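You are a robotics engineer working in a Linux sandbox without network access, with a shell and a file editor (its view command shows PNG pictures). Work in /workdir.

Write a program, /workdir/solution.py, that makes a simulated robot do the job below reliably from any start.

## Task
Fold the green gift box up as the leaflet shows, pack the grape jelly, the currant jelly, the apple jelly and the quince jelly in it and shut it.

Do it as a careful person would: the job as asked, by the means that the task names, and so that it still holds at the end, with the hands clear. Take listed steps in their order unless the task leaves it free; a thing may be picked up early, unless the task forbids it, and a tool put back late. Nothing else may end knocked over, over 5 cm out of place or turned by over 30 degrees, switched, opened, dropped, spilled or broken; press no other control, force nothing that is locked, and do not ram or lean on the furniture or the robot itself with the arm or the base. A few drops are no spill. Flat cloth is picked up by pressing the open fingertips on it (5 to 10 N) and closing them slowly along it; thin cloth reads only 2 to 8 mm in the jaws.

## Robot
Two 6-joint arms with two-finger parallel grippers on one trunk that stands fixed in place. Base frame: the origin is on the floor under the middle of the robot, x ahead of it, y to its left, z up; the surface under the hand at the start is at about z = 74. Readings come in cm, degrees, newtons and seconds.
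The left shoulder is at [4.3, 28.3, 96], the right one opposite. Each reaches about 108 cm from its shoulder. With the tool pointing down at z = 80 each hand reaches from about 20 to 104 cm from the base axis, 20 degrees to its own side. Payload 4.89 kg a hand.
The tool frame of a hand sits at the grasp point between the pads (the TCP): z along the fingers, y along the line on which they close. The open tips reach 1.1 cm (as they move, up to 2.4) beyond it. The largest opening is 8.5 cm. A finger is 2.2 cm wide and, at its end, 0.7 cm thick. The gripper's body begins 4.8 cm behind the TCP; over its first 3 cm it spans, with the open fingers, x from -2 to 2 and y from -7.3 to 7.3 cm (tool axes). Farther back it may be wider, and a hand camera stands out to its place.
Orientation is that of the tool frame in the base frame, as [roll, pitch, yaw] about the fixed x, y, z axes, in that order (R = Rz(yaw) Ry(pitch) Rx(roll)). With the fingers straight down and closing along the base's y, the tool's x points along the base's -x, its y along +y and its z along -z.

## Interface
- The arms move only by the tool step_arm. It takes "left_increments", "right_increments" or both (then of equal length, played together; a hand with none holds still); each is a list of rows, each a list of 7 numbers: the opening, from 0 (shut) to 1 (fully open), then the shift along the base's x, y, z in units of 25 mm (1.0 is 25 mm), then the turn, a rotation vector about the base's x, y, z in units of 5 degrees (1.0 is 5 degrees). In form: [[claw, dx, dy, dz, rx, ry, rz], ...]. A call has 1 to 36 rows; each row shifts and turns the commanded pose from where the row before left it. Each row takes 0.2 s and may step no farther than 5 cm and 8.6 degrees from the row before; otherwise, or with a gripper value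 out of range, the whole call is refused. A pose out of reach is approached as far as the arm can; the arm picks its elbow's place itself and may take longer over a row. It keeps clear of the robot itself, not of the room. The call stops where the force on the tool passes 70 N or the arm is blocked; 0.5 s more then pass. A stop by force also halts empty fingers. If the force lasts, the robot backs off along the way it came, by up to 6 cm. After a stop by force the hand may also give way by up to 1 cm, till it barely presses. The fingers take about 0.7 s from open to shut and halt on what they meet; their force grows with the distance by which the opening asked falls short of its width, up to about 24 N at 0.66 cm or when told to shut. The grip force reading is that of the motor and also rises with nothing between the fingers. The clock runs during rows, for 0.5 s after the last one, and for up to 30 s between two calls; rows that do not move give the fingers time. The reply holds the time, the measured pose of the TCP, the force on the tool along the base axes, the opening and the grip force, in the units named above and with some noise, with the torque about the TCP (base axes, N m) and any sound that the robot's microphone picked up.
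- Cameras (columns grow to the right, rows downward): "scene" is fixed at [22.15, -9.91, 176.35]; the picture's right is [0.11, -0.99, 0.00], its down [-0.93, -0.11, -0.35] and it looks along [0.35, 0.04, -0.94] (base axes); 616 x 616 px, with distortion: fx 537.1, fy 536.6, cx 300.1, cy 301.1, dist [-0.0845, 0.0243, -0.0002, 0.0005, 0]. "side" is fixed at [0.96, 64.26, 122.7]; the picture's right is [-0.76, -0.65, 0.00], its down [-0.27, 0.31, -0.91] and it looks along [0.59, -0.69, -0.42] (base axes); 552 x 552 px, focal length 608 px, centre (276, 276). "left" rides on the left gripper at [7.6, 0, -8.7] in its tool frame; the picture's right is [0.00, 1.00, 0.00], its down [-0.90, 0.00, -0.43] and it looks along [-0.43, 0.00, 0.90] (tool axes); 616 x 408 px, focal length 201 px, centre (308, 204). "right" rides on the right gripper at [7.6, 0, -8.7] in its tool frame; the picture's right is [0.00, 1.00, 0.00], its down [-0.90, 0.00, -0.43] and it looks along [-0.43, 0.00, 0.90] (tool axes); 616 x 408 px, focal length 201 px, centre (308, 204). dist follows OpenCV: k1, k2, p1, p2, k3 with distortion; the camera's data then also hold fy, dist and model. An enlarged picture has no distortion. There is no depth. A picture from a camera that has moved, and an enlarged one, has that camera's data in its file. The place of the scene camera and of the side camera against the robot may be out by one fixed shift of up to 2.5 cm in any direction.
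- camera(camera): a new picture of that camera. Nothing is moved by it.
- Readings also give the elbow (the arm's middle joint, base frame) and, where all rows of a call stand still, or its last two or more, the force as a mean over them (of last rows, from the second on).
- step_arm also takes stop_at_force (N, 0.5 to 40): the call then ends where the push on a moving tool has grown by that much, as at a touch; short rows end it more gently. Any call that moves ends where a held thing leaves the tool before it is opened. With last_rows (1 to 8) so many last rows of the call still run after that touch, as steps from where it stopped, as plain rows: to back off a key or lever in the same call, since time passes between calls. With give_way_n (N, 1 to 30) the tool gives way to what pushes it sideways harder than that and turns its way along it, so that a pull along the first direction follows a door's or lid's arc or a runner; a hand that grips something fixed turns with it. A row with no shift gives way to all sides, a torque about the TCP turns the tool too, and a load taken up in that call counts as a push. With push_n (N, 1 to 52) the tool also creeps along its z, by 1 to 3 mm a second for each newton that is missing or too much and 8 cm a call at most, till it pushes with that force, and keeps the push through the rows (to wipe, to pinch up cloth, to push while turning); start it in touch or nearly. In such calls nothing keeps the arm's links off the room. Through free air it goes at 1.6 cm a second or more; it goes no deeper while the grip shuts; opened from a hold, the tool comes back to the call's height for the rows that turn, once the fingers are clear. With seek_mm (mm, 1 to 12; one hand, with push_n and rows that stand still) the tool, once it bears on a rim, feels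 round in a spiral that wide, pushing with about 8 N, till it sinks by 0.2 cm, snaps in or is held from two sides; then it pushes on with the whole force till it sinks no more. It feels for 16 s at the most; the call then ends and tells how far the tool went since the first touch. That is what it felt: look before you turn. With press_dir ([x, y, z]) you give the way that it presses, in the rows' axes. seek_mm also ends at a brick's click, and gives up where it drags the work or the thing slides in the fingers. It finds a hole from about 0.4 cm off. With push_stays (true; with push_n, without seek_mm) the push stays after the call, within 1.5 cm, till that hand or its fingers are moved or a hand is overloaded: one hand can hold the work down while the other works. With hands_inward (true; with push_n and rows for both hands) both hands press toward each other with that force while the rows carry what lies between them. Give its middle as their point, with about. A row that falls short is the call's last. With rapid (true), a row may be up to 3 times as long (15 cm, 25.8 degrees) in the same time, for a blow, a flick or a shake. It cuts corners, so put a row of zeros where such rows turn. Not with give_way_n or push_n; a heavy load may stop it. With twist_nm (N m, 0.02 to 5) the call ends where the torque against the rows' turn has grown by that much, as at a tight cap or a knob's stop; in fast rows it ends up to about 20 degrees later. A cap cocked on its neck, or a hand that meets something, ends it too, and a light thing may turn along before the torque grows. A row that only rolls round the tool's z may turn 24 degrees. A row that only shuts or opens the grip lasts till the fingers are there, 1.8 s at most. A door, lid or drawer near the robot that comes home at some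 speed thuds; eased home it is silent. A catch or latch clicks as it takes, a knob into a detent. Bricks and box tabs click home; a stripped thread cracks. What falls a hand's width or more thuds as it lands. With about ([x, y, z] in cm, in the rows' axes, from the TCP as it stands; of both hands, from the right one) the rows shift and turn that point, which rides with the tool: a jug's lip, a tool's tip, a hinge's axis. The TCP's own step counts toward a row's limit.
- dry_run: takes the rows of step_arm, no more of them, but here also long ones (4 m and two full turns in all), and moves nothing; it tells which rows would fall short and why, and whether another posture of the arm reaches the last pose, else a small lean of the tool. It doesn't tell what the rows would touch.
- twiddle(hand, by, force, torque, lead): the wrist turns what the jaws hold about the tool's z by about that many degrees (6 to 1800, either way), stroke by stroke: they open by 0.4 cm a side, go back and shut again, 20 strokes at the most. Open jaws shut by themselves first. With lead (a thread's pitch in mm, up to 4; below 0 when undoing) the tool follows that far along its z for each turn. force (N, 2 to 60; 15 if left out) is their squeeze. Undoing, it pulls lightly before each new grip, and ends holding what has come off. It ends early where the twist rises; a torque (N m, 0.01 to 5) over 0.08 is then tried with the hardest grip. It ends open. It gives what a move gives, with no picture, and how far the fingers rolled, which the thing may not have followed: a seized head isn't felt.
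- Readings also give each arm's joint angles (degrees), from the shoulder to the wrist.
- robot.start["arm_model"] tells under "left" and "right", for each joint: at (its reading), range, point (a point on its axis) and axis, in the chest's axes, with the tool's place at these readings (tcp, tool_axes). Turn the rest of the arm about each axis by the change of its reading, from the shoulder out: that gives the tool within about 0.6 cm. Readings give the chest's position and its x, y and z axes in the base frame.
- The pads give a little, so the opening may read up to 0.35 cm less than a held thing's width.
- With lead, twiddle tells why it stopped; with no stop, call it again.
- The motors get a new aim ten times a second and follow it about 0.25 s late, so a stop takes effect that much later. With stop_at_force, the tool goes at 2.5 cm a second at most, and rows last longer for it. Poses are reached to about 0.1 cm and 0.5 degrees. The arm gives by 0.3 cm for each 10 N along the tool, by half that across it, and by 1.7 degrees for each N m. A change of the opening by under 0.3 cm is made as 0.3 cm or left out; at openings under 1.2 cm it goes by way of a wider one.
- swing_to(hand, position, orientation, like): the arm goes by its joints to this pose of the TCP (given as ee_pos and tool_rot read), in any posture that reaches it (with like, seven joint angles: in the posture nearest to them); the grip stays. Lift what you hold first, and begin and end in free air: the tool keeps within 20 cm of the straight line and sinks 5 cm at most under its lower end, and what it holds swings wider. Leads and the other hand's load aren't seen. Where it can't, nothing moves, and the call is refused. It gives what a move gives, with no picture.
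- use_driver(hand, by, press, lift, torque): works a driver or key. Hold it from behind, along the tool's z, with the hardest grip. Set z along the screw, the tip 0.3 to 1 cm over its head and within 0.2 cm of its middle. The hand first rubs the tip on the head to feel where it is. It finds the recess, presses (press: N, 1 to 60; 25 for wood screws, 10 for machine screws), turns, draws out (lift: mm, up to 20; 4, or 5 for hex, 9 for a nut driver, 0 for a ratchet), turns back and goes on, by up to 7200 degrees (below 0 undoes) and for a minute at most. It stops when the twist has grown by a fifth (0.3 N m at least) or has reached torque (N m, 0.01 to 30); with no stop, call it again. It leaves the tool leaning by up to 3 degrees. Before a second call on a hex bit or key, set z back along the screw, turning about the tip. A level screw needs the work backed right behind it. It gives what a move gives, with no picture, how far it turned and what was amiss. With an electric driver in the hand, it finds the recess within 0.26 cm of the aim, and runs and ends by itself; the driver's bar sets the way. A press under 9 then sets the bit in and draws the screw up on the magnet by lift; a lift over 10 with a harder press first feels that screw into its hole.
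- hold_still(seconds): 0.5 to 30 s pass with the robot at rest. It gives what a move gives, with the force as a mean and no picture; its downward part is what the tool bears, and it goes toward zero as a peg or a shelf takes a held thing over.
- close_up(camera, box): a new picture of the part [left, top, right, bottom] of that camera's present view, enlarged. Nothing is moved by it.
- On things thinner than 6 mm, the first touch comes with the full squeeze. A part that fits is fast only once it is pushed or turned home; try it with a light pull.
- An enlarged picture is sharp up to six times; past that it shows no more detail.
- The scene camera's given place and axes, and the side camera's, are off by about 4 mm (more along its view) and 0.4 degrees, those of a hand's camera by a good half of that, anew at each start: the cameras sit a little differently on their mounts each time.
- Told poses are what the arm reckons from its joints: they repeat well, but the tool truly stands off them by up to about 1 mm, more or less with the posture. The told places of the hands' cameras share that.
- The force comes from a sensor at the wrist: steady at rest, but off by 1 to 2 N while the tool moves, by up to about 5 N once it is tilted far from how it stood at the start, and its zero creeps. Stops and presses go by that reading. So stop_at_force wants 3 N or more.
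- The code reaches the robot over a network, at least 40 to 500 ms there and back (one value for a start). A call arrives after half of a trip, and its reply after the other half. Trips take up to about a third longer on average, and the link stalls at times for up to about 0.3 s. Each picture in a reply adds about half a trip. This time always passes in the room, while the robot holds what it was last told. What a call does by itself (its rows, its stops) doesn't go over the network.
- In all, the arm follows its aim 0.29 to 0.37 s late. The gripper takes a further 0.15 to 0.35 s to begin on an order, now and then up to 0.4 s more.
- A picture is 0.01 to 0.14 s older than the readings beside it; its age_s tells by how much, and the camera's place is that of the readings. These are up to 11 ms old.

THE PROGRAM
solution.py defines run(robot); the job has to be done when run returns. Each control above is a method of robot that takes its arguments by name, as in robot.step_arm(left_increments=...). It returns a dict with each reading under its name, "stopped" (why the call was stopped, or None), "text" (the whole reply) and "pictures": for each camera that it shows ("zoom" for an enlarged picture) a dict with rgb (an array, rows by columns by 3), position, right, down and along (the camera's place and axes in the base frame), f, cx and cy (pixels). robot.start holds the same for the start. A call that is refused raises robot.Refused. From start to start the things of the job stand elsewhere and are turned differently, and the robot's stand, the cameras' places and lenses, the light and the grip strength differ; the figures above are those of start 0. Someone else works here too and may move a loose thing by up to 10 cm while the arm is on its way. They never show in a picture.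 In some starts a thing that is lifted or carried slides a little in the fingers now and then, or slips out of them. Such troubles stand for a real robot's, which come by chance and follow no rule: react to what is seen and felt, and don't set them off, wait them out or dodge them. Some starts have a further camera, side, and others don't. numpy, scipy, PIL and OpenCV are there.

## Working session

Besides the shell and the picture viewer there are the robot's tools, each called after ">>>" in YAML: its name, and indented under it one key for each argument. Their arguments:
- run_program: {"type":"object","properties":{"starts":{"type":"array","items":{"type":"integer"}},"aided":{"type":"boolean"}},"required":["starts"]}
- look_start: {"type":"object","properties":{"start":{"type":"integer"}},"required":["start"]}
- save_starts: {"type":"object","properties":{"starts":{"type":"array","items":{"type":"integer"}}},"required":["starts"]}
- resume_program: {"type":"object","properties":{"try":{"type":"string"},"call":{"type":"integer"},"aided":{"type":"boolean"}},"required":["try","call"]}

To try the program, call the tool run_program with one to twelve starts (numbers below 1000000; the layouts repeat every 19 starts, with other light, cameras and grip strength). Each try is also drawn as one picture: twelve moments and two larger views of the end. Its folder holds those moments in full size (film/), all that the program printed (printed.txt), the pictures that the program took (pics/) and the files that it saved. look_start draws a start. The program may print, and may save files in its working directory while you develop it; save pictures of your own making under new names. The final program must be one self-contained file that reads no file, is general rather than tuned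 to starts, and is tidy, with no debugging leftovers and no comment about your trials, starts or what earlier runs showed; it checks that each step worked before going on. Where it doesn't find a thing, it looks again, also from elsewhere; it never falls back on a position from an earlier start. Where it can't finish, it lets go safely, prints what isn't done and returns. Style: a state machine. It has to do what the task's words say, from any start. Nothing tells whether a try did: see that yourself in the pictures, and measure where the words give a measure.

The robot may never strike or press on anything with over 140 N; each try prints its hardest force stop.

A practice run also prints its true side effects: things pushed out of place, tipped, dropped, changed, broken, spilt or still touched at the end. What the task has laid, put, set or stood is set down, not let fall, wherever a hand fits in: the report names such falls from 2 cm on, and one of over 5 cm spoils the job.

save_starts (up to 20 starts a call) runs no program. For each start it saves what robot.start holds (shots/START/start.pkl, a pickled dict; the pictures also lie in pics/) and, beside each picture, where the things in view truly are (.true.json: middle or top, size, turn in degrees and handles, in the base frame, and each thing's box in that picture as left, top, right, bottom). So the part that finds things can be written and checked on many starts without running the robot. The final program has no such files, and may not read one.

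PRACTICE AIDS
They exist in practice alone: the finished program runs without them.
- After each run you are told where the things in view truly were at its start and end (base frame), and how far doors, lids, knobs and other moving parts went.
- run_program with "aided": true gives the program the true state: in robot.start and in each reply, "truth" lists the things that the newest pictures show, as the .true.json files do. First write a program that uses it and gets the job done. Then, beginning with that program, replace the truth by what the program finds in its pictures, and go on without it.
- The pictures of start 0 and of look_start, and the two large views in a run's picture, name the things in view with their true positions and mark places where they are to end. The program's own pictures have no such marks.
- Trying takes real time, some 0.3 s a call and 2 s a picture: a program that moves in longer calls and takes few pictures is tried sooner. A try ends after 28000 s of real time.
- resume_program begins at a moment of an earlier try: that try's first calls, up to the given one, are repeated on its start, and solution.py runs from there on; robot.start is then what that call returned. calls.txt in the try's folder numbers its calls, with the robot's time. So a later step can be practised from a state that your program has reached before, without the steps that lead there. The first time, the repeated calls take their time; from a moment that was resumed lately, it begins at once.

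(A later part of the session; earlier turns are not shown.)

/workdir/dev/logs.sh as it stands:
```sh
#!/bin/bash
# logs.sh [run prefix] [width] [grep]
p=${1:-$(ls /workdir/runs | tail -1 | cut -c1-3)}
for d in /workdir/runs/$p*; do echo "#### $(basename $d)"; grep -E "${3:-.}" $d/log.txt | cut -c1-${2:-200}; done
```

>>> run_program:
  starts: [21,22,23,26,29,30,32,34,35,36]
  aided: true

```text
start 21: the program ran to its end; ended at 19 s after 12 calls; force stops 0; side effects: none; picture: runs/034_start21/film.png
truly, at the start (base frame, cm): green gift box middle [78.5, 3.1, 74.1], turned 167.0 degrees; grape jelly middle [78.2, 28.8, 76.0], turned -29.0 degrees; green gift box inside top [78.5, 2.9, 74.3], turned 167.0 degrees; currant jelly middle [76.4, -33.8, 76.0], turned 1.0 degrees; apple jelly middle [64.5, 26.9, 76.0], turned -126.0 degrees; quince jelly middle [86.2, -31.6, 76.0], turned -103.0 degrees; green gift box right front ear middle [69.9, 15.3, 74.1], turned to -0.0 degrees (shut 90.0, open 0.0); green gift box right side middle [67.6, 5.6, 74.1], turned to -0.0 degrees (shut 90.0, open 0.0); green gift box right lid wing middle [64.2, -13.9, 74.1], turned to 0.0 degrees (shut 90.0, open 0.0); green gift box lid flap middle [72.2, -24.6, 74.1], turned to 0.0 degrees (shut 90.0, open 0.0); green gift box right back ear middle [65.4, -4.1, 74.1], turned to 0.0 degrees (shut 90.0, open 0.0); green gift box lid middle [74.2, -15.9, 74.1], turned to 0.0 degrees (shut 90.0, open 0.0); green gift box front wall middle [80.8, 12.8, 74.1], turned to -0.0 degrees (shut 90.0, open 0.0); green gift box wall top middle [81.4, 15.6, 74.1], turned to -0.0 degrees (shut 90.0, open 0.0); green gift box inner wall middle [82.0, 18.4, 74.1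], turned to -0.0 degrees (shut 90.0, open 0.0); green gift box back wall middle [76.3, -6.7, 74.1], turned to -0.0 degrees (shut 90.0, open 0.0)
truly, at the end (base frame, cm): green gift box middle [78.5, 3.1, 74.2], turned 167.0 degrees; grape jelly middle [78.2, 28.8, 76.0], turned -29.0 degrees; green gift box inside top [78.5, 2.9, 74.3], turned 167.0 degrees; currant jelly middle [76.4, -33.8, 76.0], turned 1.0 degrees; apple jelly middle [64.5, 26.9, 76.0], turned -126.0 degrees; quince jelly middle [86.2, -31.6, 76.0], turned -103.0 degrees; green gift box inner wall middle [82.1, 18.4, 74.2], turned to -0.0 degrees (shut 90.0, open 0.0); green gift box wall top middle [81.4, 15.6, 74.2], turned to -0.0 degrees (shut 90.0, open 0.0); green gift box lid middle [74.2, -15.9, 74.1], turned to -0.0 degrees (shut 90.0, open 0.0); green gift box back wall middle [76.3, -6.7, 74.2], turned to 0.0 degrees (shut 90.0, open 0.0); green gift box front wall middle [80.8, 12.8, 74.2], turned to 0.0 degrees (shut 90.0, open 0.0); green gift box left lid wing middle [84.0, -18.4, 74.1], turned to 0.0 degrees (shut 90.0, open 0.0); green gift box right lid wing middle [64.2, -13.9, 74.1], turned to 0.0 degrees (shut 90.0, open 0.0); green gift box lid flap middle [72.2, -24.6, 74.1], turned to 0.0 degrees (shut 90.0, open 0.0); green gift box left back ear middle [87.2, -9.1, 74.2], turned to 0.0 degrees (shut 90.0, open 0.0); green gift box right back ear middle [65.4, -4.1, 74.2], turned to 0.0 degrees (shut 90.0, open 0.0)
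truly, parts that move: green gift box right front ear turns from 90 (shut) to 0 (open) degrees: -0 at the start, -0 to -0 on the way, 0 at the end; green gift box right side turns from 90 (shut) to 0 (open) degrees: -0 at the start, -0 to -0 on the way, 0 at the end; green gift box right lid wing turns from 90 (shut) to 0 (open) degrees: 0 at the start, 0 to 0 on the way, 0 at the end; green gift box lid flap turns from 90 (shut) to 0 (open) degrees: 0 at the start, 0 to 0 on the way, 0 at the end; green gift box right back ear turns from 90 (shut) to 0 (open) degrees: 0 at the start, 0 to 0 on the way, 0 at the end; green gift box lid turns from 90 (shut) to 0 (open) degrees: 0 at the start, 0 to 0 on the way, -0 at the end; green gift box front wall turns from 90 (shut) to 0 (open) degrees: -0 at the start, -0 to -0 on the way, 0 at the end; green gift box wall top turns from 90 (shut) to 0 (open) degrees: -0 at the start, -0 to -0 on the way, -0 at the end

start 22: the program ran to its end; ended at 16 s after 12 calls; force stops 0; side effects: none; picture: runs/034_start22/film.png
truly, at the start (base frame, cm): green gift box middle [74.0, 2.8, 74.1], turned 161.0 degrees; grape jelly middle [62.5, 32.4, 76.0], turned 108.0 degrees; green gift box inside top [73.9, 2.6, 74.3], turned 161.0 degrees; currant jelly middle [60.5, -33.2, 76.0], turned 119.0 degrees; apple jelly middle [79.5, 31.0, 76.0], turned 160.0 degrees; quince jelly middle [77.5, -28.0, 76.0], turned -57.0 degrees; green gift box lid flap middle [64.9, -24.2, 74.1], turned to 0.0 degrees (shut 90.0, open 0.0); green gift box right lid wing middle [58.1, -12.7, 74.1], turned to 0.0 degrees (shut 90.0, open 0.0); green gift box lid middle [67.8, -15.6, 74.1], turned to 0.0 degrees (shut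 90.0, open 0.0); green gift box right front ear middle [66.6, 15.8, 74.1], turned to -0.0 degrees (shut 90.0, open 0.0); green gift box right back ear middle [60.2, -3.1, 74.1], turned to 0.0 degrees (shut 90.0, open 0.0); green gift box back wall middle [70.8, -6.7, 74.1], turned to -0.0 degrees (shut 90.0, open 0.0); green gift box left lid wing middle [77.3, -19.2, 74.1], turned to 0.0 degrees (shut 90.0, open 0.0); green gift box right side middle [63.4, 6.4, 74.1], turned to -0.0 degrees (shut 90.0, open 0.0); green gift box inner wall middle [79.0, 17.7, 74.1], turned to -0.0 degrees (shut 90.0, open 0.0); green gift box wall top middle [78.1, 15.0, 74.1], turned to -0.0 degrees (shut 90.0, open 0.0)
truly, at the end (base frame, cm): green gift box middle [74.0, 2.8, 74.2], turned 161.0 degrees; grape jelly middle [62.5, 32.4, 76.0], turned 108.0 degrees; green gift box inside top [73.9, 2.6, 74.3], turned 161.0 degrees; currant jelly middle [60.5, -33.2, 76.0], turned 119.0 degrees; apple jelly middle [79.5, 31.0, 76.0], turned 160.0 degrees; quince jelly middle [77.5, -28.0, 76.0], turned -57.0 degrees; green gift box inner wall middle [79.0, 17.7, 74.2], turned to -0.0 degrees (shut 90.0, open 0.0); green gift box wall top middle [78.1, 15.0, 74.2], turned to -0.0 degrees (shut 90.0, open 0.0); green gift box lid middle [67.8, -15.6, 74.1], turned to 0.0 degrees (shut 90.0, open 0.0); green gift box back wall middle [70.8, -6.7, 74.1], turned to -0.0 degrees (shut 90.0, open 0.0); green gift box front wall middle [77.2, 12.2, 74.2], turned to 0.0 degrees (shut 90.0, open 0.0); green gift box left lid wing middle [77.3, -19.2, 74.1], turned to 0.0 degrees (shut 90.0, open 0.0); green gift box right lid wing middle [58.1, -12.7, 74.1], turned to 0.0 degrees (shut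 90.0, open 0.0); green gift box left back ear middle [81.4, -10.2, 74.2], turned to 0.0 degrees (shut 90.0, open 0.0); green gift box left front ear middle [87.8, 8.7, 74.2], turned to 0.0 degrees (shut 90.0, open 0.0); green gift box lid flap middle [64.9, -24.2, 74.1], turned to -0.0 degrees (shut 90.0, open 0.0)
truly, parts that move: green gift box lid flap turns from 90 (shut) to 0 (open) degrees: 0 at the start, 0 to 0 on the way, -0 at the end; green gift box right lid wing turns from 90 (shut) to 0 (open) degrees: 0 at the start, 0 to 0 on the way, 0 at the end; green gift box lid turns from 90 (shut) to 0 (open) degrees: 0 at the start, 0 to 0 on the way, 0 at the end; green gift box right front ear turns from 90 (shut) to 0 (open) degrees: -0 at the start, -0 to -0 on the way, 0 at the end; green gift box right back ear turns from 90 (shut) to 0 (open) degrees: 0 at the start, 0 to 0 on the way, 0 at the end; green gift box back wall turns from 90 (shut) to 0 (open) degrees: -0 at the start, -0 to -0 on the way, -0 at the end; green gift box left lid wing turns from 90 (shut) to 0 (open) degrees: 0 at the start, 0 to 0 on the way, 0 at the end; green gift box right side turns from 90 (shut) to 0 (open) degrees: -0 at the start, -0 to -0 on the way, 0 at the end

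start 23: the program ran to its end; ended at 17 s after 12 calls; force stops 0; side effects: none; picture: runs/034_start23/film.png
truly, at the start (base frame, cm): green gift box middle [69.5, -13.5, 74.1], turned -11.0 degrees; grape jelly middle [61.7, 16.9, 76.0], turned 111.0 degrees; green gift box inside top [69.5, -13.3, 74.3], turned -11.0 degrees; currant jelly middle [76.5, -46.6, 76.0], turned -105.0 degrees; apple jelly middle [79.6, 21.8, 76.0], turned -89.0 degrees; quince jelly middle [84.6, -35.2, 76.0], turned 51.0 degrees; green gift box left lid wing middle [63.2, 7.8, 74.1], turned to 0.0 degrees (shut 90.0, open 0.0); green gift box left front ear middle [56.6, -21.2, 74.1], turned to -0.0 degrees (shut 90.0, open 0.0); green gift box inner wall middle [66.5, -28.9, 74.1], turned to -0.0 degrees (shut 90.0, open 0.0); green gift box wall top middle [67.1, -26.1, 74.1], turned to -0.0 degrees (shut 90.0, open 0.0); green gift box front wall middle [67.6, -23.3, 74.1], turned to -0.0 degrees (shut 90.0, open 0.0); green gift box left back ear middle [60.4, -1.7, 74.1], turned to 0.0 degrees (shut 90.0, open 0.0); green gift box lid flap middle [74.8, 14.4, 74.1], turned to 0.0 degrees (shut 90.0, open 0.0); green gift box lid middle [73.1, 5.6, 74.1], turned to 0.0 degrees (shut 90.0, open 0.0); green gift box left side middle [58.5, -11.4, 74.1], turned to -0.0 degrees (shut 90.0, open 0.0); green gift box right front ear middle [78.6, -25.4, 74.1], turned to -0.0 degrees (shut 90.0, open 0.0)
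truly, at the end (base frame, cm): green gift box middle [69.5, -13.5, 74.2], turned -11.0 degrees; grape jelly middle [61.7, 16.9, 76.0], turned 111.0 degrees; green gift box inside top [69.5, -13.3, 74.3], turned -11.0 degrees; currant jelly middle [76.5, -46.6, 76.0], turned -105.0 degrees; apple jelly middle [79.6, 21.8, 76.0], turned -89.0 degrees; quince jelly middle [84.6, -35.2, 76.0], turned 51.0 degrees; green gift box inner wall middle [66.5, -28.9, 74.1], turned to -0.0 degrees (shut 90.0, open 0.0); green gift box wall top middle [67.1, -26.1, 74.2], turned to -0.0 degrees (shut 90.0, open 0.0); green gift box lid middle [73.1, 5.6, 74.1], turned to -0.0 degrees (shut 90.0, open 0.0); green gift box front wall middle [67.6, -23.3, 74.2], turned to 0.0 degrees (shut 90.0, open 0.0); green gift box back wall middle [71.4, -3.7, 74.2], turned to -0.0 degrees (shut 90.0, open 0.0); green gift box right lid wing middle [83.1, 4.0, 74.1], turned to 0.0 degrees (shut 90.0, open 0.0); green gift box left lid wing middle [63.2, 7.8, 74.1], turned to 0.0 degrees (shut 90.0, open 0.0); green gift box lid flap middle [74.8, 14.4, 74.1], turned to 0.0 degrees (shut 90.0, open 0.0); green gift box right front ear middle [78.6, -25.4, 74.2], turned to -0.0 degrees (shut 90.0, open 0.0); green gift box right back ear middle [82.4, -5.9, 74.2], turned to 0.0 degrees (shut 90.0, open 0.0)
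truly, parts that move: green gift box left lid wing turns from 90 (shut) to 0 (open) degrees: 0 at the start, 0 to 0 on the way, 0 at the end; green gift box left front ear turns from 90 (shut) to 0 (open) degrees: -0 at the start, -0 to -0 on the way, -0 at the end; green gift box inner wall turns from 90 (shut) to 0 (open) degrees: -0 at the start, -0 to -0 on the way, -0 at the end; green gift box wall top turns from 90 (shut) to 0 (open) degrees: -0 at the start, -0 to -0 on the way, -0 at the end; green gift box front wall turns from 90 (shut) to 0 (open) degrees: -0 at the start, -0 to -0 on the way, 0 at the end; green gift box left back ear turns from 90 (shut) to 0 (open) degrees: 0 at the start, 0 to 0 on the way, 0 at the end; green gift box lid flap turns from 90 (shut) to 0 (open) degrees: 0 at the start, 0 to 0 on the way, 0 at the end; green gift box lid turns from 90 (shut) to 0 (open) degrees: 0 at the start, 0 to 0 on the way, -0 at the end

start 26: the program ran to its end; ended at 22 s after 12 calls; force stops 0; side effects: none; picture: runs/034_start26/film.png
truly, at the start (base frame, cm): green gift box middle [80.3, -7.1, 74.1], turned 178.0 degrees; grape jelly middle [76.3, 20.8, 76.0], turned 51.0 degrees; green gift box inside top [80.3, -7.3, 74.3], turned 178.0 degrees; currant jelly middle [97.8, -37.5, 76.0], turned 59.0 degrees; apple jelly middle [76.8, 27.9, 76.0], turned 178.0 degrees; quince jelly middle [70.7, -43.0, 76.0], turned 42.0 degrees; green gift box right lid wing middle [69.7, -26.5, 74.1], turned to 0.0 degrees (shut 90.0, open 0.0); green gift box right front ear middle [69.4, 3.2, 74.1], turned to -0.0 degrees (shut 90.0, open 0.0); green gift box right back ear middle [68.9, -16.7, 74.1], turned to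 0.0 degrees (shut 90.0, open 0.0); green gift box lid flap middle [79.5, -35.5, 74.1], turned to 0.0 degrees (shut 90.0, open 0.0); green gift box lid middle [79.8, -26.5, 74.1], turned to 0.0 degrees (shut 90.0, open 0.0); green gift box inner wall middle [80.8, 8.6, 74.1], turned to -0.0 degrees (shut 90.0, open 0.0); green gift box wall top middle [80.7, 5.8, 74.1], turned to -0.0 degrees (shut 90.0, open 0.0); green gift box front wall middle [80.6, 2.9, 74.1], turned to -0.0 degrees (shut 90.0, open 0.0); green gift box right side middle [69.1, -6.8, 74.1], turned to -0.0 degrees (shut 90.0, open 0.0); green gift box back wall middle [80.1, -17.1, 74.1], turned to -0.0 degrees (shut 90.0, open 0.0)
truly, at the end (base frame, cm): green gift box middle [80.3, -7.1, 74.2], turned 178.0 degrees; grape jelly middle [76.3, 20.8, 76.0], turned 51.0 degrees; green gift box inside top [80.3, -7.3, 74.3], turned 178.0 degrees; currant jelly middle [97.8, -37.5, 76.0], turned 59.0 degrees; apple jelly middle [76.8, 27.9, 76.0], turned 178.0 degrees; quince jelly middle [70.7, -43.0, 76.0], turned 42.0 degrees; green gift box inner wall middle [80.8, 8.6, 74.1], turned to -0.0 degrees (shut 90.0, open 0.0); green gift box wall top middle [80.7, 5.8, 74.1], turned to -0.0 degrees (shut 90.0, open 0.0); green gift box lid middle [79.8, -26.5, 74.1], turned to 0.0 degrees (shut 90.0, open 0.0); green gift box back wall middle [80.1, -17.1, 74.2], turned to -0.0 degrees (shut 90.0, open 0.0); green gift box front wall middle [80.6, 2.9, 74.1], turned to 0.0 degrees (shut 90.0, open 0.0); green gift box left lid wing middle [89.9, -27.1, 74.1], turned to 0.0 degrees (shut 90.0, open 0.0); green gift box right lid wing middle [69.7, -26.5, 74.1], turned to 0.0 degrees (shut 90.0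, open 0.0); green gift box lid flap middle [79.5, -35.5, 74.1], turned to 0.0 degrees (shut 90.0, open 0.0); green gift box left back ear middle [91.3, -17.3, 74.2], turned to 0.0 degrees (shut 90.0, open 0.0); green gift box left front ear middle [91.8, 2.6, 74.2], turned to 0.0 degrees (shut 90.0, open 0.0)
truly, parts that move: green gift box right lid wing turns from 90 (shut) to 0 (open) degrees: 0 at the start, 0 to 0 on the way, 0 at the end; green gift box right front ear turns from 90 (shut) to 0 (open) degrees: -0 at the start, -0 to -0 on the way, -0 at the end; green gift box right back ear turns from 90 (shut) to 0 (open) degrees: 0 at the start, 0 to 0 on the way, 0 at the end; green gift box lid flap turns from 90 (shut) to 0 (open) degrees: 0 at the start, 0 to 0 on the way, 0 at the end; green gift box lid turns from 90 (shut) to 0 (open) degrees: 0 at the start, 0 to 0 on the way, 0 at the end; green gift box inner wall turns from 90 (shut) to 0 (open) degrees: -0 at the start, -0 to -0 on the way, -0 at the end; green gift box wall top turns from 90 (shut) to 0 (open) degrees: -0 at the start, -0 to -0 on the way, -0 at the end; green gift box front wall turns from 90 (shut) to 0 (open) degrees: -0 at the start, -0 to -0 on the way, 0 at the end

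start 29: the program ran to its end; ended at 17 s after 12 calls; force stops 0; side effects: none; picture: runs/034_start29/film.png
truly, at the start (base frame, cm): green gift box middle [68.7, 1.5, 74.1], turned 148.0 degrees; grape jelly middle [58.2, 20.0, 76.0], turned 27.0 degrees; green gift box inside top [68.6, 1.4, 74.3], turned 148.0 degrees; currant jelly middle [58.3, -40.8, 76.0], turned 47.0 degrees; apple jelly middle [74.7, 27.9, 76.0], turned -176.0 degrees; quince jelly middle [92.3, -27.9, 76.0], turned 124.0 degrees; green gift box right front ear middle [64.6, 16.0, 74.1], turned to -0.0 degrees (shut 90.0, open 0.0); green gift box inner wall middle [77.2, 14.8, 74.1], turned to -0.0 degrees (shut 90.0, open 0.0); green gift box wall top middle [75.6, 12.4, 74.1], turned to -0.0 degrees (shut 90.0, open 0.0); green gift box front wall middle [74.1, 9.9, 74.1], turned to -0.0 degrees (shut 90.0, open 0.0); green gift box right side middle [59.3, 7.5, 74.1], turned to 0.0 degrees (shut 90.0, open 0.0); green gift box lid flap middle [53.5, -22.5, 74.1], turned to 0.0 degrees (shut 90.0, open 0.0); green gift box lid middle [58.3, -14.9, 74.1], turned to -0.0 degrees (shut 90.0, open 0.0); green gift box right lid wing middle [49.6, -9.7, 74.1], turned to 0.0 degrees (shut 90.0, open 0.0); green gift box left lid wing middle [66.7, -20.6, 74.1], turned to 0.0 degrees (shut 90.0, open 0.0); green gift box left front ear middle [83.6, 3.9, 74.1], turned to -0.0 degrees (shut 90.0, open 0.0)
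truly, at the end (base frame, cm): green gift box middle [68.7, 1.5, 74.2], turned 148.0 degrees; grape jelly middle [58.2, 20.0, 76.0], turned 27.0 degrees; green gift box inside top [68.6, 1.4, 74.3], turned 148.0 degrees; currant jelly middle [58.3, -40.8, 76.0], turned 47.0 degrees; apple jelly middle [74.7, 27.9, 76.0], turned -176.0 degrees; quince jelly middle [92.3, -27.9, 76.0], turned 124.0 degrees; green gift box inner wall middle [77.2, 14.8, 74.1], turned to 0.0 degrees (shut 90.0, open 0.0); green gift box lid middle [58.3, -14.9, 74.1], turned to -0.0 degrees (shut 90.0, open 0.0); green gift box wall top middle [75.6, 12.4, 74.1], turned to 0.0 degrees (shut 90.0, open 0.0); green gift box back wall middle [63.4, -6.9, 74.2], turned to 0.0 degrees (shut 90.0, open 0.0); green gift box front wall middle [74.1, 9.9, 74.1], turned to -0.0 degrees (shut 90.0, open 0.0); green gift box right lid wing middle [49.6, -9.7, 74.1], turned to -0.0 degrees (shut 90.0, open 0.0); green gift box left lid wing middle [66.7, -20.6, 74.1], turned to 0.0 degrees (shut 90.0, open 0.0); green gift box lid flap middle [53.5, -22.5, 74.1], turned to 0.0 degrees (shut 90.0, open 0.0); green gift box right back ear middle [54.0, -0.9, 74.2], turned to 0.0 degrees (shut 90.0, open 0.0); green gift box left back ear middle [72.9, -12.9, 74.2], turned to 0.0 degrees (shut 90.0, open 0.0)
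truly, parts that move: green gift box right front ear turns from 90 (shut) to 0 (open) degrees: -0 at the start, -0 to -0 on the way, -0 at the end; green gift box inner wall turns from 90 (shut) to 0 (open) degrees: -0 at the start, -0 to -0 on the way, 0 at the end; green gift box wall top turns from 90 (shut) to 0 (open) degrees: -0 at the start, -0 to -0 on the way, 0 at the end; green gift box front wall turns from 90 (shut) to 0 (open) degrees: -0 at the start, -0 to -0 on the way, -0 at the end; green gift box right side turns from 90 (shut) to 0 (open) degrees: 0 at the start, 0 to 0 on the way, 0 at the end; green gift box lid flap turns from 90 (shut) to 0 (open) degrees: 0 at the start, 0 to 0 on the way, 0 at the end; green gift box lid turns from 90 (shut) to 0 (open) degrees: -0 at the start, -0 to -0 on the way, -0 at the end; green gift box right lid wing turns from 90 (shut) to 0 (open) degrees: 0 at the start, 0 to 0 on the way, -0 at the end

start 30: the program ran to its end; ended at 18 s after 12 calls; force stops 0; side effects: none; picture: runs/034_start30/film.png
truly, at the start (base frame, cm): green gift box middle [69.6, 3.4, 74.1], turned -156.0 degrees; grape jelly middle [84.3, 20.5, 76.0], turned -94.0 degrees; green gift box inside top [69.7, 3.2, 74.3], turned -156.0 degrees; currant jelly middle [67.0, -33.1, 76.0], turned 123.0 degrees; apple jelly middle [87.1, 29.7, 76.0], turned 98.0 degrees; quince jelly middle [87.2, -39.0, 76.0], turned 101.0 degrees; green gift box right back ear middle [63.5, -10.3, 74.1], turned to 0.0 degrees (shut 90.0, open 0.0); green gift box right lid wing middle [68.6, -18.8, 74.1], turned to 0.0 degrees (shut 90.0, open 0.0); green gift box inner wall middle [63.1, 17.7, 74.1], turned to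 -0.0 degrees (shut 90.0, open 0.0); green gift box right side middle [59.4, -1.3, 74.1], turned to -0.0 degrees (shut 90.0, open 0.0); green gift box wall top middle [64.3, 15.1, 74.1], turned to -0.0 degrees (shut 90.0, open 0.0); green gift box front wall middle [65.5, 12.5, 74.1], turned to -0.0 degrees (shut 90.0, open 0.0); green gift box left front ear middle [75.7, 17.1, 74.1], turned to -0.0 degrees (shut 90.0, open 0.0); green gift box back wall middle [73.7, -5.7, 74.1], turned to -0.0 degrees (shut 90.0, open 0.0); green gift box lid middle [77.7, -14.3, 74.1], turned to 0.0 degrees (shut 90.0, open 0.0); green gift box right front ear middle [55.3, 7.8, 74.1], turned to -0.0 degrees (shut 90.0, open 0.0)
truly, at the end (base frame, cm): green gift box middle [69.6, 3.4, 74.2], turned -156.0 degrees; grape jelly middle [84.3, 20.5, 76.0], turned -94.0 degrees; green gift box inside top [69.7, 3.2, 74.3], turned -156.0 degrees; currant jelly middle [67.0, -33.1, 76.0], turned 123.0 degrees; apple jelly middle [87.1, 29.7, 76.0], turned 98.0 degrees; quince jelly middle [87.2, -39.0, 76.0], turned 101.0 degrees; green gift box inner wall middle [63.1, 17.7, 74.1], turned to 0.0 degrees (shut 90.0, open 0.0); green gift box wall top middle [64.3, 15.1, 74.1], turned to 0.0 degrees (shut 90.0, open 0.0); green gift box lid middle [77.7, -14.3, 74.1], turned to -0.0 degrees (shut 90.0, open 0.0); green gift box front wall middle [65.5, 12.5, 74.1], turned to -0.0 degrees (shut 90.0, open 0.0); green gift box back wall middle [73.7, -5.7, 74.2], turned to 0.0 degrees (shut 90.0, open 0.0); green gift box left lid wing middle [87.0, -10.4, 74.1], turned to 0.0 degrees (shut 90.0, open 0.0); green gift box right lid wing middle [68.6, -18.8, 74.1], turned to 0.0 degrees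 (shut 90.0, open 0.0); green gift box lid flap middle [81.4, -22.5, 74.1], turned to 0.0 degrees (shut 90.0, open 0.0); green gift box left front ear middle [75.7, 17.1, 74.1], turned to -0.0 degrees (shut 90.0, open 0.0); green gift box right front ear middle [55.3, 7.8, 74.2], turned to -0.0 degrees (shut 90.0, open 0.0)
truly, parts that move: green gift box right back ear turns from 90 (shut) to 0 (open) degrees: 0 at the start, 0 to 0 on the way, 0 at the end; green gift box right lid wing turns from 90 (shut) to 0 (open) degrees: 0 at the start, 0 to 0 on the way, 0 at the end; green gift box inner wall turns from 90 (shut) to 0 (open) degrees: -0 at the start, -0 to -0 on the way, 0 at the end; green gift box right side turns from 90 (shut) to 0 (open) degrees: -0 at the start, -0 to -0 on the way, 0 at the end; green gift box wall top turns from 90 (shut) to 0 (open) degrees: -0 at the start, -0 to -0 on the way, 0 at the end; green gift box front wall turns from 90 (shut) to 0 (open) degrees: -0 at the start, -0 to -0 on the way, -0 at the end; green gift box left front ear turns from 90 (shut) to 0 (open) degrees: -0 at the start, -0 to -0 on the way, -0 at the end; green gift box back wall turns from 90 (shut) to 0 (open) degrees: -0 at the start, -0 to -0 on the way, 0 at the end

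start 32: the program ran to its end; ended at 22 s after 12 calls; force stops 0; side effects: none; picture: runs/034_start32/film.png
truly, at the start (base frame, cm): green gift box middle [73.9, 6.4, 74.1], turned 164.0 degrees; grape jelly middle [78.6, 40.6, 76.0], turned 93.0 degrees; green gift box inside top [73.8, 6.2, 74.3], turned 164.0 degrees; currant jelly middle [94.4, -14.8, 76.0], turned -67.0 degrees; apple jelly middle [84.5, 39.7, 76.0], turned 88.0 degrees; quince jelly middle [84.7, -21.5, 76.0], turned 123.0 degrees; green gift box lid flap middle [66.1, -21.0, 74.1], turned to 0.0 degrees (shut 90.0, open 0.0); green gift box lid middle [68.6, -12.3, 74.1], turned to 0.0 degrees (shut 90.0, open 0.0); green gift box left lid wing middle [78.3, -15.4, 74.1], turned to 0.0 degrees (shut 90.0, open 0.0); green gift box right lid wing middle [58.7, -9.9, 74.1], turned to 0.0 degrees (shut 90.0, open 0.0); green gift box back wall middle [71.2, -3.2, 74.1], turned to -0.0 degrees (shut 90.0, open 0.0); yellow round brick middle [69.5, -40.7, 75.2], turned -86.0 degrees; green gift box right front ear middle [65.8, 19.1, 74.1], turned to -0.0 degrees (shut 90.0, open 0.0); green gift box left back ear middle [81.9, -6.2, 74.1], turned to 0.0 degrees (shut 90.0, open 0.0); black two-by-four brick middle [63.3, -42.2, 75.2], turned 93.0 degrees; green gift box right back ear middle [60.4, -0.1, 74.1], turned to 0.0 degrees (shut 90.0, open 0.0)
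truly, at the end (base frame, cm): green gift box middle [73.9, 6.4, 74.2], turned 164.0 degrees; grape jelly middle [78.6, 40.6, 76.0], turned 93.0 degrees; green gift box inside top [73.8, 6.2, 74.3], turned 164.0 degrees; currant jelly middle [94.4, -14.8, 76.0], turned -67.0 degrees; apple jelly middle [84.5, 39.7, 76.0], turned 88.0 degrees; quince jelly middle [84.7, -21.5, 76.0], turned 123.0 degrees; green gift box inner wall middle [78.1, 21.5, 74.1], turned to 0.0 degrees (shut 90.0, open 0.0); green gift box wall top middle [77.4, 18.8, 74.1], turned to 0.0 degrees (shut 90.0, open 0.0); green gift box lid middle [68.6, -12.3, 74.1], turned to -0.0 degrees (shut 90.0, open 0.0); green gift box back wall middle [71.2, -3.2, 74.2], turned to 0.0 degrees (shut 90.0, open 0.0); green gift box front wall middle [76.6, 16.0, 74.1], turned to -0.0 degrees (shut 90.0, open 0.0); green gift box right lid wing middle [58.7, -9.9, 74.1], turned to 0.0 degrees (shut 90.0, open 0.0); green gift box left lid wing middle [78.3, -15.4, 74.1], turned to 0.0 degrees (shut 90.0, open 0.0); green gift box lid flap middle [66.1, -21.0, 74.1], turned to 0.0 degrees (shut 90.0, open 0.0); green gift box right back ear middle [60.4, -0.1, 74.2], turned to 0.0 degrees (shut 90.0, open 0.0); green gift box right front ear middle [65.8, 19.1, 74.2], turned to -0.0 degrees (shut 90.0, open 0.0)
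truly, parts that move: green gift box lid flap turns from 90 (shut) to 0 (open) degrees: 0 at the start, 0 to 0 on the way, 0 at the end; green gift box lid turns from 90 (shut) to 0 (open) degrees: 0 at the start, 0 to 0 on the way, -0 at the end; green gift box left lid wing turns from 90 (shut) to 0 (open) degrees: 0 at the start, 0 to 0 on the way, 0 at the end; green gift box right lid wing turns from 90 (shut) to 0 (open) degrees: 0 at the start, 0 to 0 on the way, 0 at the end; green gift box back wall turns from 90 (shut) to 0 (open) degrees: -0 at the start, -0 to -0 on the way, 0 at the end; green gift box right front ear turns from 90 (shut) to 0 (open) degrees: -0 at the start, -0 to -0 on the way, -0 at the end; green gift box left back ear turns from 90 (shut) to 0 (open) degrees: 0 at the start, 0 to 0 on the way, 0 at the end; green gift box right back ear turns from 90 (shut) to 0 (open) degrees: 0 at the start, 0 to 0 on the way, 0 at the end

start 34: the program ran to its end; ended at 22 s after 12 calls; force stops 0; side effects: none; picture: runs/034_start34/film.png
truly, at the start (base frame, cm): green gift box middle [65.8, -13.9, 74.1], turned 24.0 degrees; grape jelly middle [57.7, 28.6, 76.0], turned -150.0 degrees; green gift box inside top [65.7, -13.7, 74.3], turned 24.0 degrees; currant jelly middle [76.3, -45.3, 76.0], turned -115.0 degrees; apple jelly middle [72.3, 27.8, 76.0], turned -179.0 degrees; quince jelly middle [67.6, -37.8, 76.0], turned -158.0 degrees; green gift box lid flap middle [54.3, 12.2, 74.1], turned to 0.0 degrees (shut 90.0, open 0.0); green gift box right lid wing middle [67.1, 8.3, 74.1], turned to 0.0 degrees (shut 90.0, open 0.0); green gift box lid middle [58.0, 3.9, 74.1], turned to 0.0 degrees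 (shut 90.0, open 0.0); green gift box left lid wing middle [48.5, 0.2, 74.1], turned to 0.0 degrees (shut 90.0, open 0.0); green gift box left front ear middle [59.5, -27.5, 74.1], turned to -0.0 degrees (shut 90.0, open 0.0); green gift box inner wall middle [72.1, -28.2, 74.1], turned to -0.0 degrees (shut 90.0, open 0.0); green gift box wall top middle [70.9, -25.6, 74.1], turned to -0.0 degrees (shut 90.0, open 0.0); green gift box front wall middle [69.8, -23.0, 74.1], turned to -0.0 degrees (shut 90.0, open 0.0); green gift box back wall middle [61.7, -4.7, 74.1], turned to -0.0 degrees (shut 90.0, open 0.0); green gift box right back ear middle [72.0, -0.3, 74.1], turned to 0.0 degrees (shut 90.0, open 0.0)
truly, at the end (base frame, cm): green gift box middle [65.8, -13.9, 74.2], turned 24.0 degrees; grape jelly middle [57.7, 28.6, 76.0], turned -150.0 degrees; green gift box inside top [65.7, -13.7, 74.3], turned 24.0 degrees; currant jelly middle [76.3, -45.3, 76.0], turned -115.0 degrees; apple jelly middle [72.3, 27.8, 76.0], turned -179.0 degrees; quince jelly middle [67.6, -37.8, 76.0], turned -158.0 degrees; green gift box inner wall middle [72.1, -28.2, 74.1], turned to 0.0 degrees (shut 90.0, open 0.0); green gift box wall top middle [70.9, -25.6, 74.1], turned to 0.0 degrees (shut 90.0, open 0.0); green gift box lid middle [58.0, 3.9, 74.1], turned to -0.0 degrees (shut 90.0, open 0.0); green gift box back wall middle [61.7, -4.7, 74.2], turned to -0.0 degrees (shut 90.0, open 0.0); green gift box front wall middle [69.8, -23.0, 74.1], turned to -0.0 degrees (shut 90.0, open 0.0); green gift box left lid wing middle [48.5, 0.2, 74.1], turned to 0.0 degrees (shut 90.0, open 0.0); green gift box right lid wing middle [67.1, 8.3, 74.1], turned to 0.0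 degrees (shut 90.0, open 0.0); green gift box left back ear middle [51.5, -9.3, 74.2], turned to 0.0 degrees (shut 90.0, open 0.0); green gift box lid flap middle [54.3, 12.2, 74.1], turned to 0.0 degrees (shut 90.0, open 0.0); green gift box left front ear middle [59.5, -27.5, 74.2], turned to -0.0 degrees (shut 90.0, open 0.0)
truly, parts that move: green gift box lid flap turns from 90 (shut) to 0 (open) degrees: 0 at the start, 0 to 0 on the way, 0 at the end; green gift box right lid wing turns from 90 (shut) to 0 (open) degrees: 0 at the start, 0 to 0 on the way, 0 at the end; green gift box lid turns from 90 (shut) to 0 (open) degrees: 0 at the start, 0 to 0 on the way, -0 at the end; green gift box left lid wing turns from 90 (shut) to 0 (open) degrees: 0 at the start, 0 to 0 on the way, 0 at the end; green gift box left front ear turns from 90 (shut) to 0 (open) degrees: -0 at the start, -0 to -0 on the way, -0 at the end; green gift box inner wall turns from 90 (shut) to 0 (open) degrees: -0 at the start, -0 to -0 on the way, 0 at the end; green gift box wall top turns from 90 (shut) to 0 (open) degrees: -0 at the start, -0 to -0 on the way, 0 at the end; green gift box front wall turns from 90 (shut) to 0 (open) degrees: -0 at the start, -0 to -0 on the way, -0 at the end

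start 35: the program ran to its end; ended at 20 s after 12 calls; force stops 0; side effects: none; picture: runs/034_start35/film.png
truly, at the start (base frame, cm): green gift box middle [69.9, 5.2, 74.1], turned -149.0 degrees; grape jelly middle [62.6, 25.8, 76.0], turned -147.0 degrees; green gift box inside top [70.0, 5.0, 74.3], turned -149.0 degrees; currant jelly middle [69.0, -34.5, 76.0], turned 5.0 degrees; apple jelly middle [72.2, 31.1, 76.0], turned 30.0 degrees; quince jelly middle [92.0, -27.2, 76.0], turned -84.0 degrees; green gift box inner wall middle [61.8, 18.7, 74.1], turned to -0.0 degrees (shut 90.0, open 0.0); green gift box wall top middle [63.3, 16.2, 74.1], turned to -0.0 degrees (shut 90.0, open 0.0); green gift box right back ear middle [65.3, -9.1, 74.1], turned to 0.0 degrees (shut 90.0, open 0.0); green gift box left front ear middle [74.4, 19.5, 74.1], turned to -0.0 degrees (shut 90.0, open 0.0); green gift box right lid wing middle [71.3, -17.0, 74.1], turned to 0.0 degrees (shut 90.0, open 0.0); green gift box front wall middle [64.8, 13.8, 74.1], turned to -0.0 degrees (shut 90.0, open 0.0); green gift box right side middle [60.2, -0.6, 74.1], turned to -0.0 degrees (shut 90.0, open 0.0); black two-by-four brick middle [58.3, -52.2, 75.2], turned 93.0 degrees; green gift box right front ear middle [55.1, 8.0, 74.1], turned to -0.0 degrees (shut 90.0, open 0.0); yellow round brick middle [64.5, -50.7, 75.2], turned -86.0 degrees
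truly, at the end (base frame, cm): green gift box middle [69.9, 5.2, 74.2], turned -149.0 degrees; grape jelly middle [62.6, 25.8, 76.0], turned -147.0 degrees; green gift box inside top [70.0, 5.0, 74.3], turned -149.0 degrees; currant jelly middle [69.0, -34.5, 76.0], turned 5.0 degrees; apple jelly middle [72.2, 31.1, 76.0], turned 30.0 degrees; quince jelly middle [92.0, -27.2, 76.0], turned -84.0 degrees; green gift box inner wall middle [61.8, 18.7, 74.1], turned to 0.0 degrees (shut 90.0, open 0.0); green gift box wall top middle [63.3, 16.2, 74.1], turned to 0.0 degrees (shut 90.0, open 0.0); green gift box lid middle [79.8, -11.5, 74.1], turned to -0.0 degrees (shut 90.0, open 0.0); green gift box back wall middle [75.0, -3.4, 74.2], turned to -0.0 degrees (shut 90.0, open 0.0); green gift box front wall middle [64.8, 13.8, 74.1], turned to -0.0 degrees (shut 90.0, open 0.0); green gift box left lid wing middle [88.7, -6.6, 74.1], turned to 0.0 degrees (shut 90.0, open 0.0); green gift box right lid wing middle [71.3, -17.0, 74.1], turned to 0.0 degrees (shut 90.0, open 0.0); green gift box left back ear middle [84.6, 2.4, 74.2], turned to 0.0 degrees (shut 90.0, open 0.0); green gift box lid flap middle [84.4, -19.2, 74.1], turned to 0.0 degrees (shut 90.0, open 0.0); green gift box left front ear middle [74.4, 19.5, 74.1], turned to -0.0 degrees (shut 90.0, open 0.0)
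truly, parts that move: green gift box inner wall turns from 90 (shut) to 0 (open) degrees: -0 at the start, -0 to -0 on the way, 0 at the end; green gift box wall top turns from 90 (shut) to 0 (open) degrees: -0 at the start, -0 to -0 on the way, 0 at the end; green gift box right back ear turns from 90 (shut) to 0 (open) degrees: 0 at the start, 0 to 0 on the way, 0 at the end; green gift box left front ear turns from 90 (shut) to 0 (open) degrees: -0 at the start, -0 to -0 on the way, -0 at the end; green gift box right lid wing turns from 90 (shut) to 0 (open) degrees: 0 at the start, 0 to 0 on the way, 0 at the end; green gift box front wall turns from 90 (shut) to 0 (open) degrees: -0 at the start, -0 to -0 on the way, -0 at the end; green gift box right side turns from 90 (shut) to 0 (open) degrees: -0 at the start, -0 to -0 on the way, 0 at the end; green gift box right front ear turns from 90 (shut) to 0 (open) degrees: -0 at the start, -0 to -0 on the way, -0 at the end

start 36: the program ran to its end; ended at 19 s after 12 calls; force stops 0; side effects: none; picture: runs/034_start36/film.png
truly, at the start (base frame, cm): green gift box middle [65.4, -2.4, 74.1], turned 35.0 degrees; grape jelly middle [56.8, 30.1, 76.0], turned 155.0 degrees; green gift box inside top [65.3, -2.3, 74.3], turned 35.0 degrees; currant jelly middle [86.1, -38.5, 76.0], turned -12.0 degrees; apple jelly middle [76.1, 29.6, 76.0], turned 178.0 degrees; quince jelly middle [66.0, -38.1, 76.0], turned 179.0 degrees; green gift box left front ear middle [61.9, -17.0, 74.1], turned to -0.0 degrees (shut 90.0, open 0.0); green gift box inner wall middle [74.4, -15.3, 74.1], turned to -0.0 degrees (shut 90.0, open 0.0); green gift box wall top middle [72.8, -13.0, 74.1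], turned to -0.0 degrees (shut 90.0, open 0.0); green gift box front wall middle [71.1, -10.6, 74.1], turned to -0.0 degrees (shut 90.0, open 0.0); red two-by-four building plate middle [66.3, -51.9, 74.5], turned -90.0 degrees; yellow round brick middle [59.6, -50.6, 75.2], turned -86.0 degrees; leaflet middle [95.0, -10.8, 87.3], turned -93.0 degrees; green gift box left side middle [56.2, -8.9, 74.1], turned to 0.0 degrees (shut 90.0, open 0.0); green gift box right lid wing middle [62.4, 19.6, 74.1], turned to 0.0 degrees (shut 90.0, open 0.0); black two-by-four brick middle [53.3, -52.1, 75.2], turned 93.0 degrees
truly, at the end (base frame, cm): green gift box middle [65.4, -2.4, 74.2], turned 35.0 degrees; grape jelly middle [56.8, 30.1, 76.0], turned 155.0 degrees; green gift box inside top [65.3, -2.3, 74.3], turned 35.0 degrees; currant jelly middle [86.1, -38.5, 76.0], turned -12.0 degrees; apple jelly middle [76.1, 29.6, 76.0], turned 178.0 degrees; quince jelly middle [66.0, -38.1, 76.0], turned 179.0 degrees; green gift box inner wall middle [74.4, -15.3, 74.2], turned to -0.0 degrees (shut 90.0, open 0.0); green gift box wall top middle [72.8, -13.0, 74.2], turned to -0.0 degrees (shut 90.0, open 0.0); green gift box lid middle [54.3, 13.5, 74.2], turned to -0.0 degrees (shut 90.0, open 0.0); green gift box front wall middle [71.1, -10.6, 74.2], turned to 0.0 degrees (shut 90.0, open 0.0); green gift box back wall middle [59.7, 5.8, 74.2], turned to 0.0 degrees (shut 90.0, open 0.0); green gift box right lid wing middle [62.4, 19.6, 74.2], turned to 0.0 degrees (shut 90.0, open 0.0); green gift box left lid wing middle [45.8, 7.9, 74.2], turned to -0.0 degrees (shut 90.0, open 0.0); green gift box lid flap middle [49.1, 20.9, 74.1], turned to 0.0 degrees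 (shut 90.0, open 0.0); green gift box right front ear middle [80.3, -4.2, 74.2], turned to 0.0 degrees (shut 90.0, open 0.0); green gift box right back ear middle [68.9, 12.1, 74.2], turned to 0.0 degrees (shut 90.0, open 0.0)
truly, parts that move: green gift box left front ear turns from 90 (shut) to 0 (open) degrees: -0 at the start, -0 to -0 on the way, 0 at the end; green gift box inner wall turns from 90 (shut) to 0 (open) degrees: -0 at the start, -0 to -0 on the way, -0 at the end; green gift box wall top turns from 90 (shut) to 0 (open) degrees: -0 at the start, -0 to -0 on the way, -0 at the end; green gift box front wall turns from 90 (shut) to 0 (open) degrees: -0 at the start, -0 to -0 on the way, 0 at the end; green gift box left side turns from 90 (shut) to 0 (open) degrees: 0 at the start, 0 to 0 on the way, 0 at the end; green gift box right lid wing turns from 90 (shut) to 0 (open) degrees: 0 at the start, 0 to 0 on the way, 0 at the end; green gift box lid turns from 90 (shut) to 0 (open) degrees: -0 at the start, -0 to -0 on the way, -0 at the end; green gift box lid flap turns from 90 (shut) to 0 (open) degrees: 0 at the start, 0 to 0 on the way, 0 at the end
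```

```bash
cd /workdir/dev && ./logs.sh 034 260 'obs|edges|PRINT|Error|end|!'
```

```text
#### 034_start21
  obs0 c12 (78.5,3.2,-102) e(-0.02,0.10,0.9)
  z 74.03 edges [(-56.6, array([-1.,  0.])), (39.1, array([0., 1.]))] {'a': ([64.5, 26.8], 0.1), 'c': ([76.5, -33.8], 0.1), 'g': ([78.2, 28.8], 0.1), 'q': ([86.2, -31.5], 0.1)}
end call 12 t=18.0 real 30
#### 034_start22
  obs0 c12 (74.2,2.8,-108) e(0.23,-0.00,0.7)
  z 74.05 edges [(-47.0, array([-1.,  0.])), (38.8, array([0., 1.]))] {'a': ([79.5, 31.0], 0.0), 'c': ([60.5, -33.2], 0.0), 'g': ([62.5, 32.2], 0.1), 'q': ([77.5, -28.0], 0.0)}
end call 12 t=16.0 real 25
#### 034_start23
  obs0 c12 (69.7,-13.5,79) e(0.16,-0.03,-0.2)
  z 74.06 edges [(-51.6, array([-1.,  0.])), (34.1, array([0., 1.]))] {'c': ([76.5, -46.8], 0.1), 'a': ([79.8, 22.0], 0.3), 'g': ([61.8, 17.0], 0.1), 'q': ([84.8, -35.2], 0.2)}
end call 12 t=16.8 real 29
#### 034_start26
  obs0 c12 (80.4,-7.2,-91) e(0.08,-0.05,0.7)
  z 74.06 edges [(-56.9, array([-1.,  0.])), (34.0, array([0., 1.]))] {'a': ([77.0, 28.0], 0.2), 'g': ([76.5, 21.0], 0.3), 'c': ([98.0, -37.5], 0.2), 'q': ([70.8, -43.2], 0.3)}
end call 12 t=20.9 real 35
#### 034_start29
  obs0 c12 (68.8,1.7,-122) e(0.10,0.25,-0.4)
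  z 74.03 edges [(-51.2, array([-1.,  0.])), (39.7, array([0.01, 1.  ]))] {'c': ([58.2, -41.0], 0.2), 'a': ([74.8, 28.0], 0.1), 'g': ([58.2, 20.0], 0.0), 'q': ([92.2, -28.0], 0.1)}
end call 12 t=16.8 real 29
#### 034_start30
  obs0 c12 (69.4,3.3,-66) e(-0.22,-0.14,0.5)
  z 74.07 edges [(-51.5, array([-1.,  0.])), (37.5, array([-0.02,  1.  ]))] {'c': ([67.0, -33.2], 0.1), 'a': ([87.0, 29.8], 0.1), 'g': ([84.2, 20.5], 0.0), 'q': ([87.2, -39.0], 0.0)}
end call 12 t=17.7 real 30
#### 034_start32
  obs0 c12 (73.7,6.4,-106) e(-0.24,0.02,-0.0)
  z 74.02 edges [(-56.8, array([-1.,  0.])), (47.0, array([-0.03,  1.  ]))] {'a': ([84.5, 39.8], 0.0), 'c': ([94.5, -14.8], 0.1), 'g': ([78.5, 40.8], 0.2), 'q': ([84.8, -21.5], 0.0)}
end call 12 t=20.5 real 33
#### 034_start34
  obs0 c12 (65.6,-13.7,115) e(-0.19,0.22,0.7)
  z 74.03 edges [(-46.2, array([-1.,  0.])), (34.0, array([0., 1.]))] {'c': ([76.5, -45.5], 0.3), 'a': ([72.2, 27.8], 0.1), 'g': ([57.8, 28.5], 0.1), 'q': ([67.5, -38.0], 0.2)}
end call 12 t=20.9 real 31
#### 034_start35
  obs0 c12 (69.9,5.5,-59) e(0.02,0.32,-0.2)
  z 74.01 edges [(-51.9, array([-1.,  0.])), (39.8, array([0.01, 1.  ]))] {'a': ([72.2, 31.2], 0.2), 'c': ([69.0, -34.5], 0.0), 'g': ([62.5, 25.8], 0.1), 'q': ([92.0, -27.2], 0.1)}
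end call 12 t=19.3 real 30
#### 034_start36
  obs0 c12 (65.1,-2.6,125) e(-0.30,-0.24,-0.1)
  z 73.99 edges [(-46.9, array([-1.,  0.])), (38.9, array([0., 1.]))] {'a': ([76.0, 29.8], 0.2), 'g': ([56.8, 30.2], 0.2), 'c': ([86.2, -38.8], 0.3), 'q': ([66.0, -38.2], 0.1)}
end call 12 t=18.0 real 29
```

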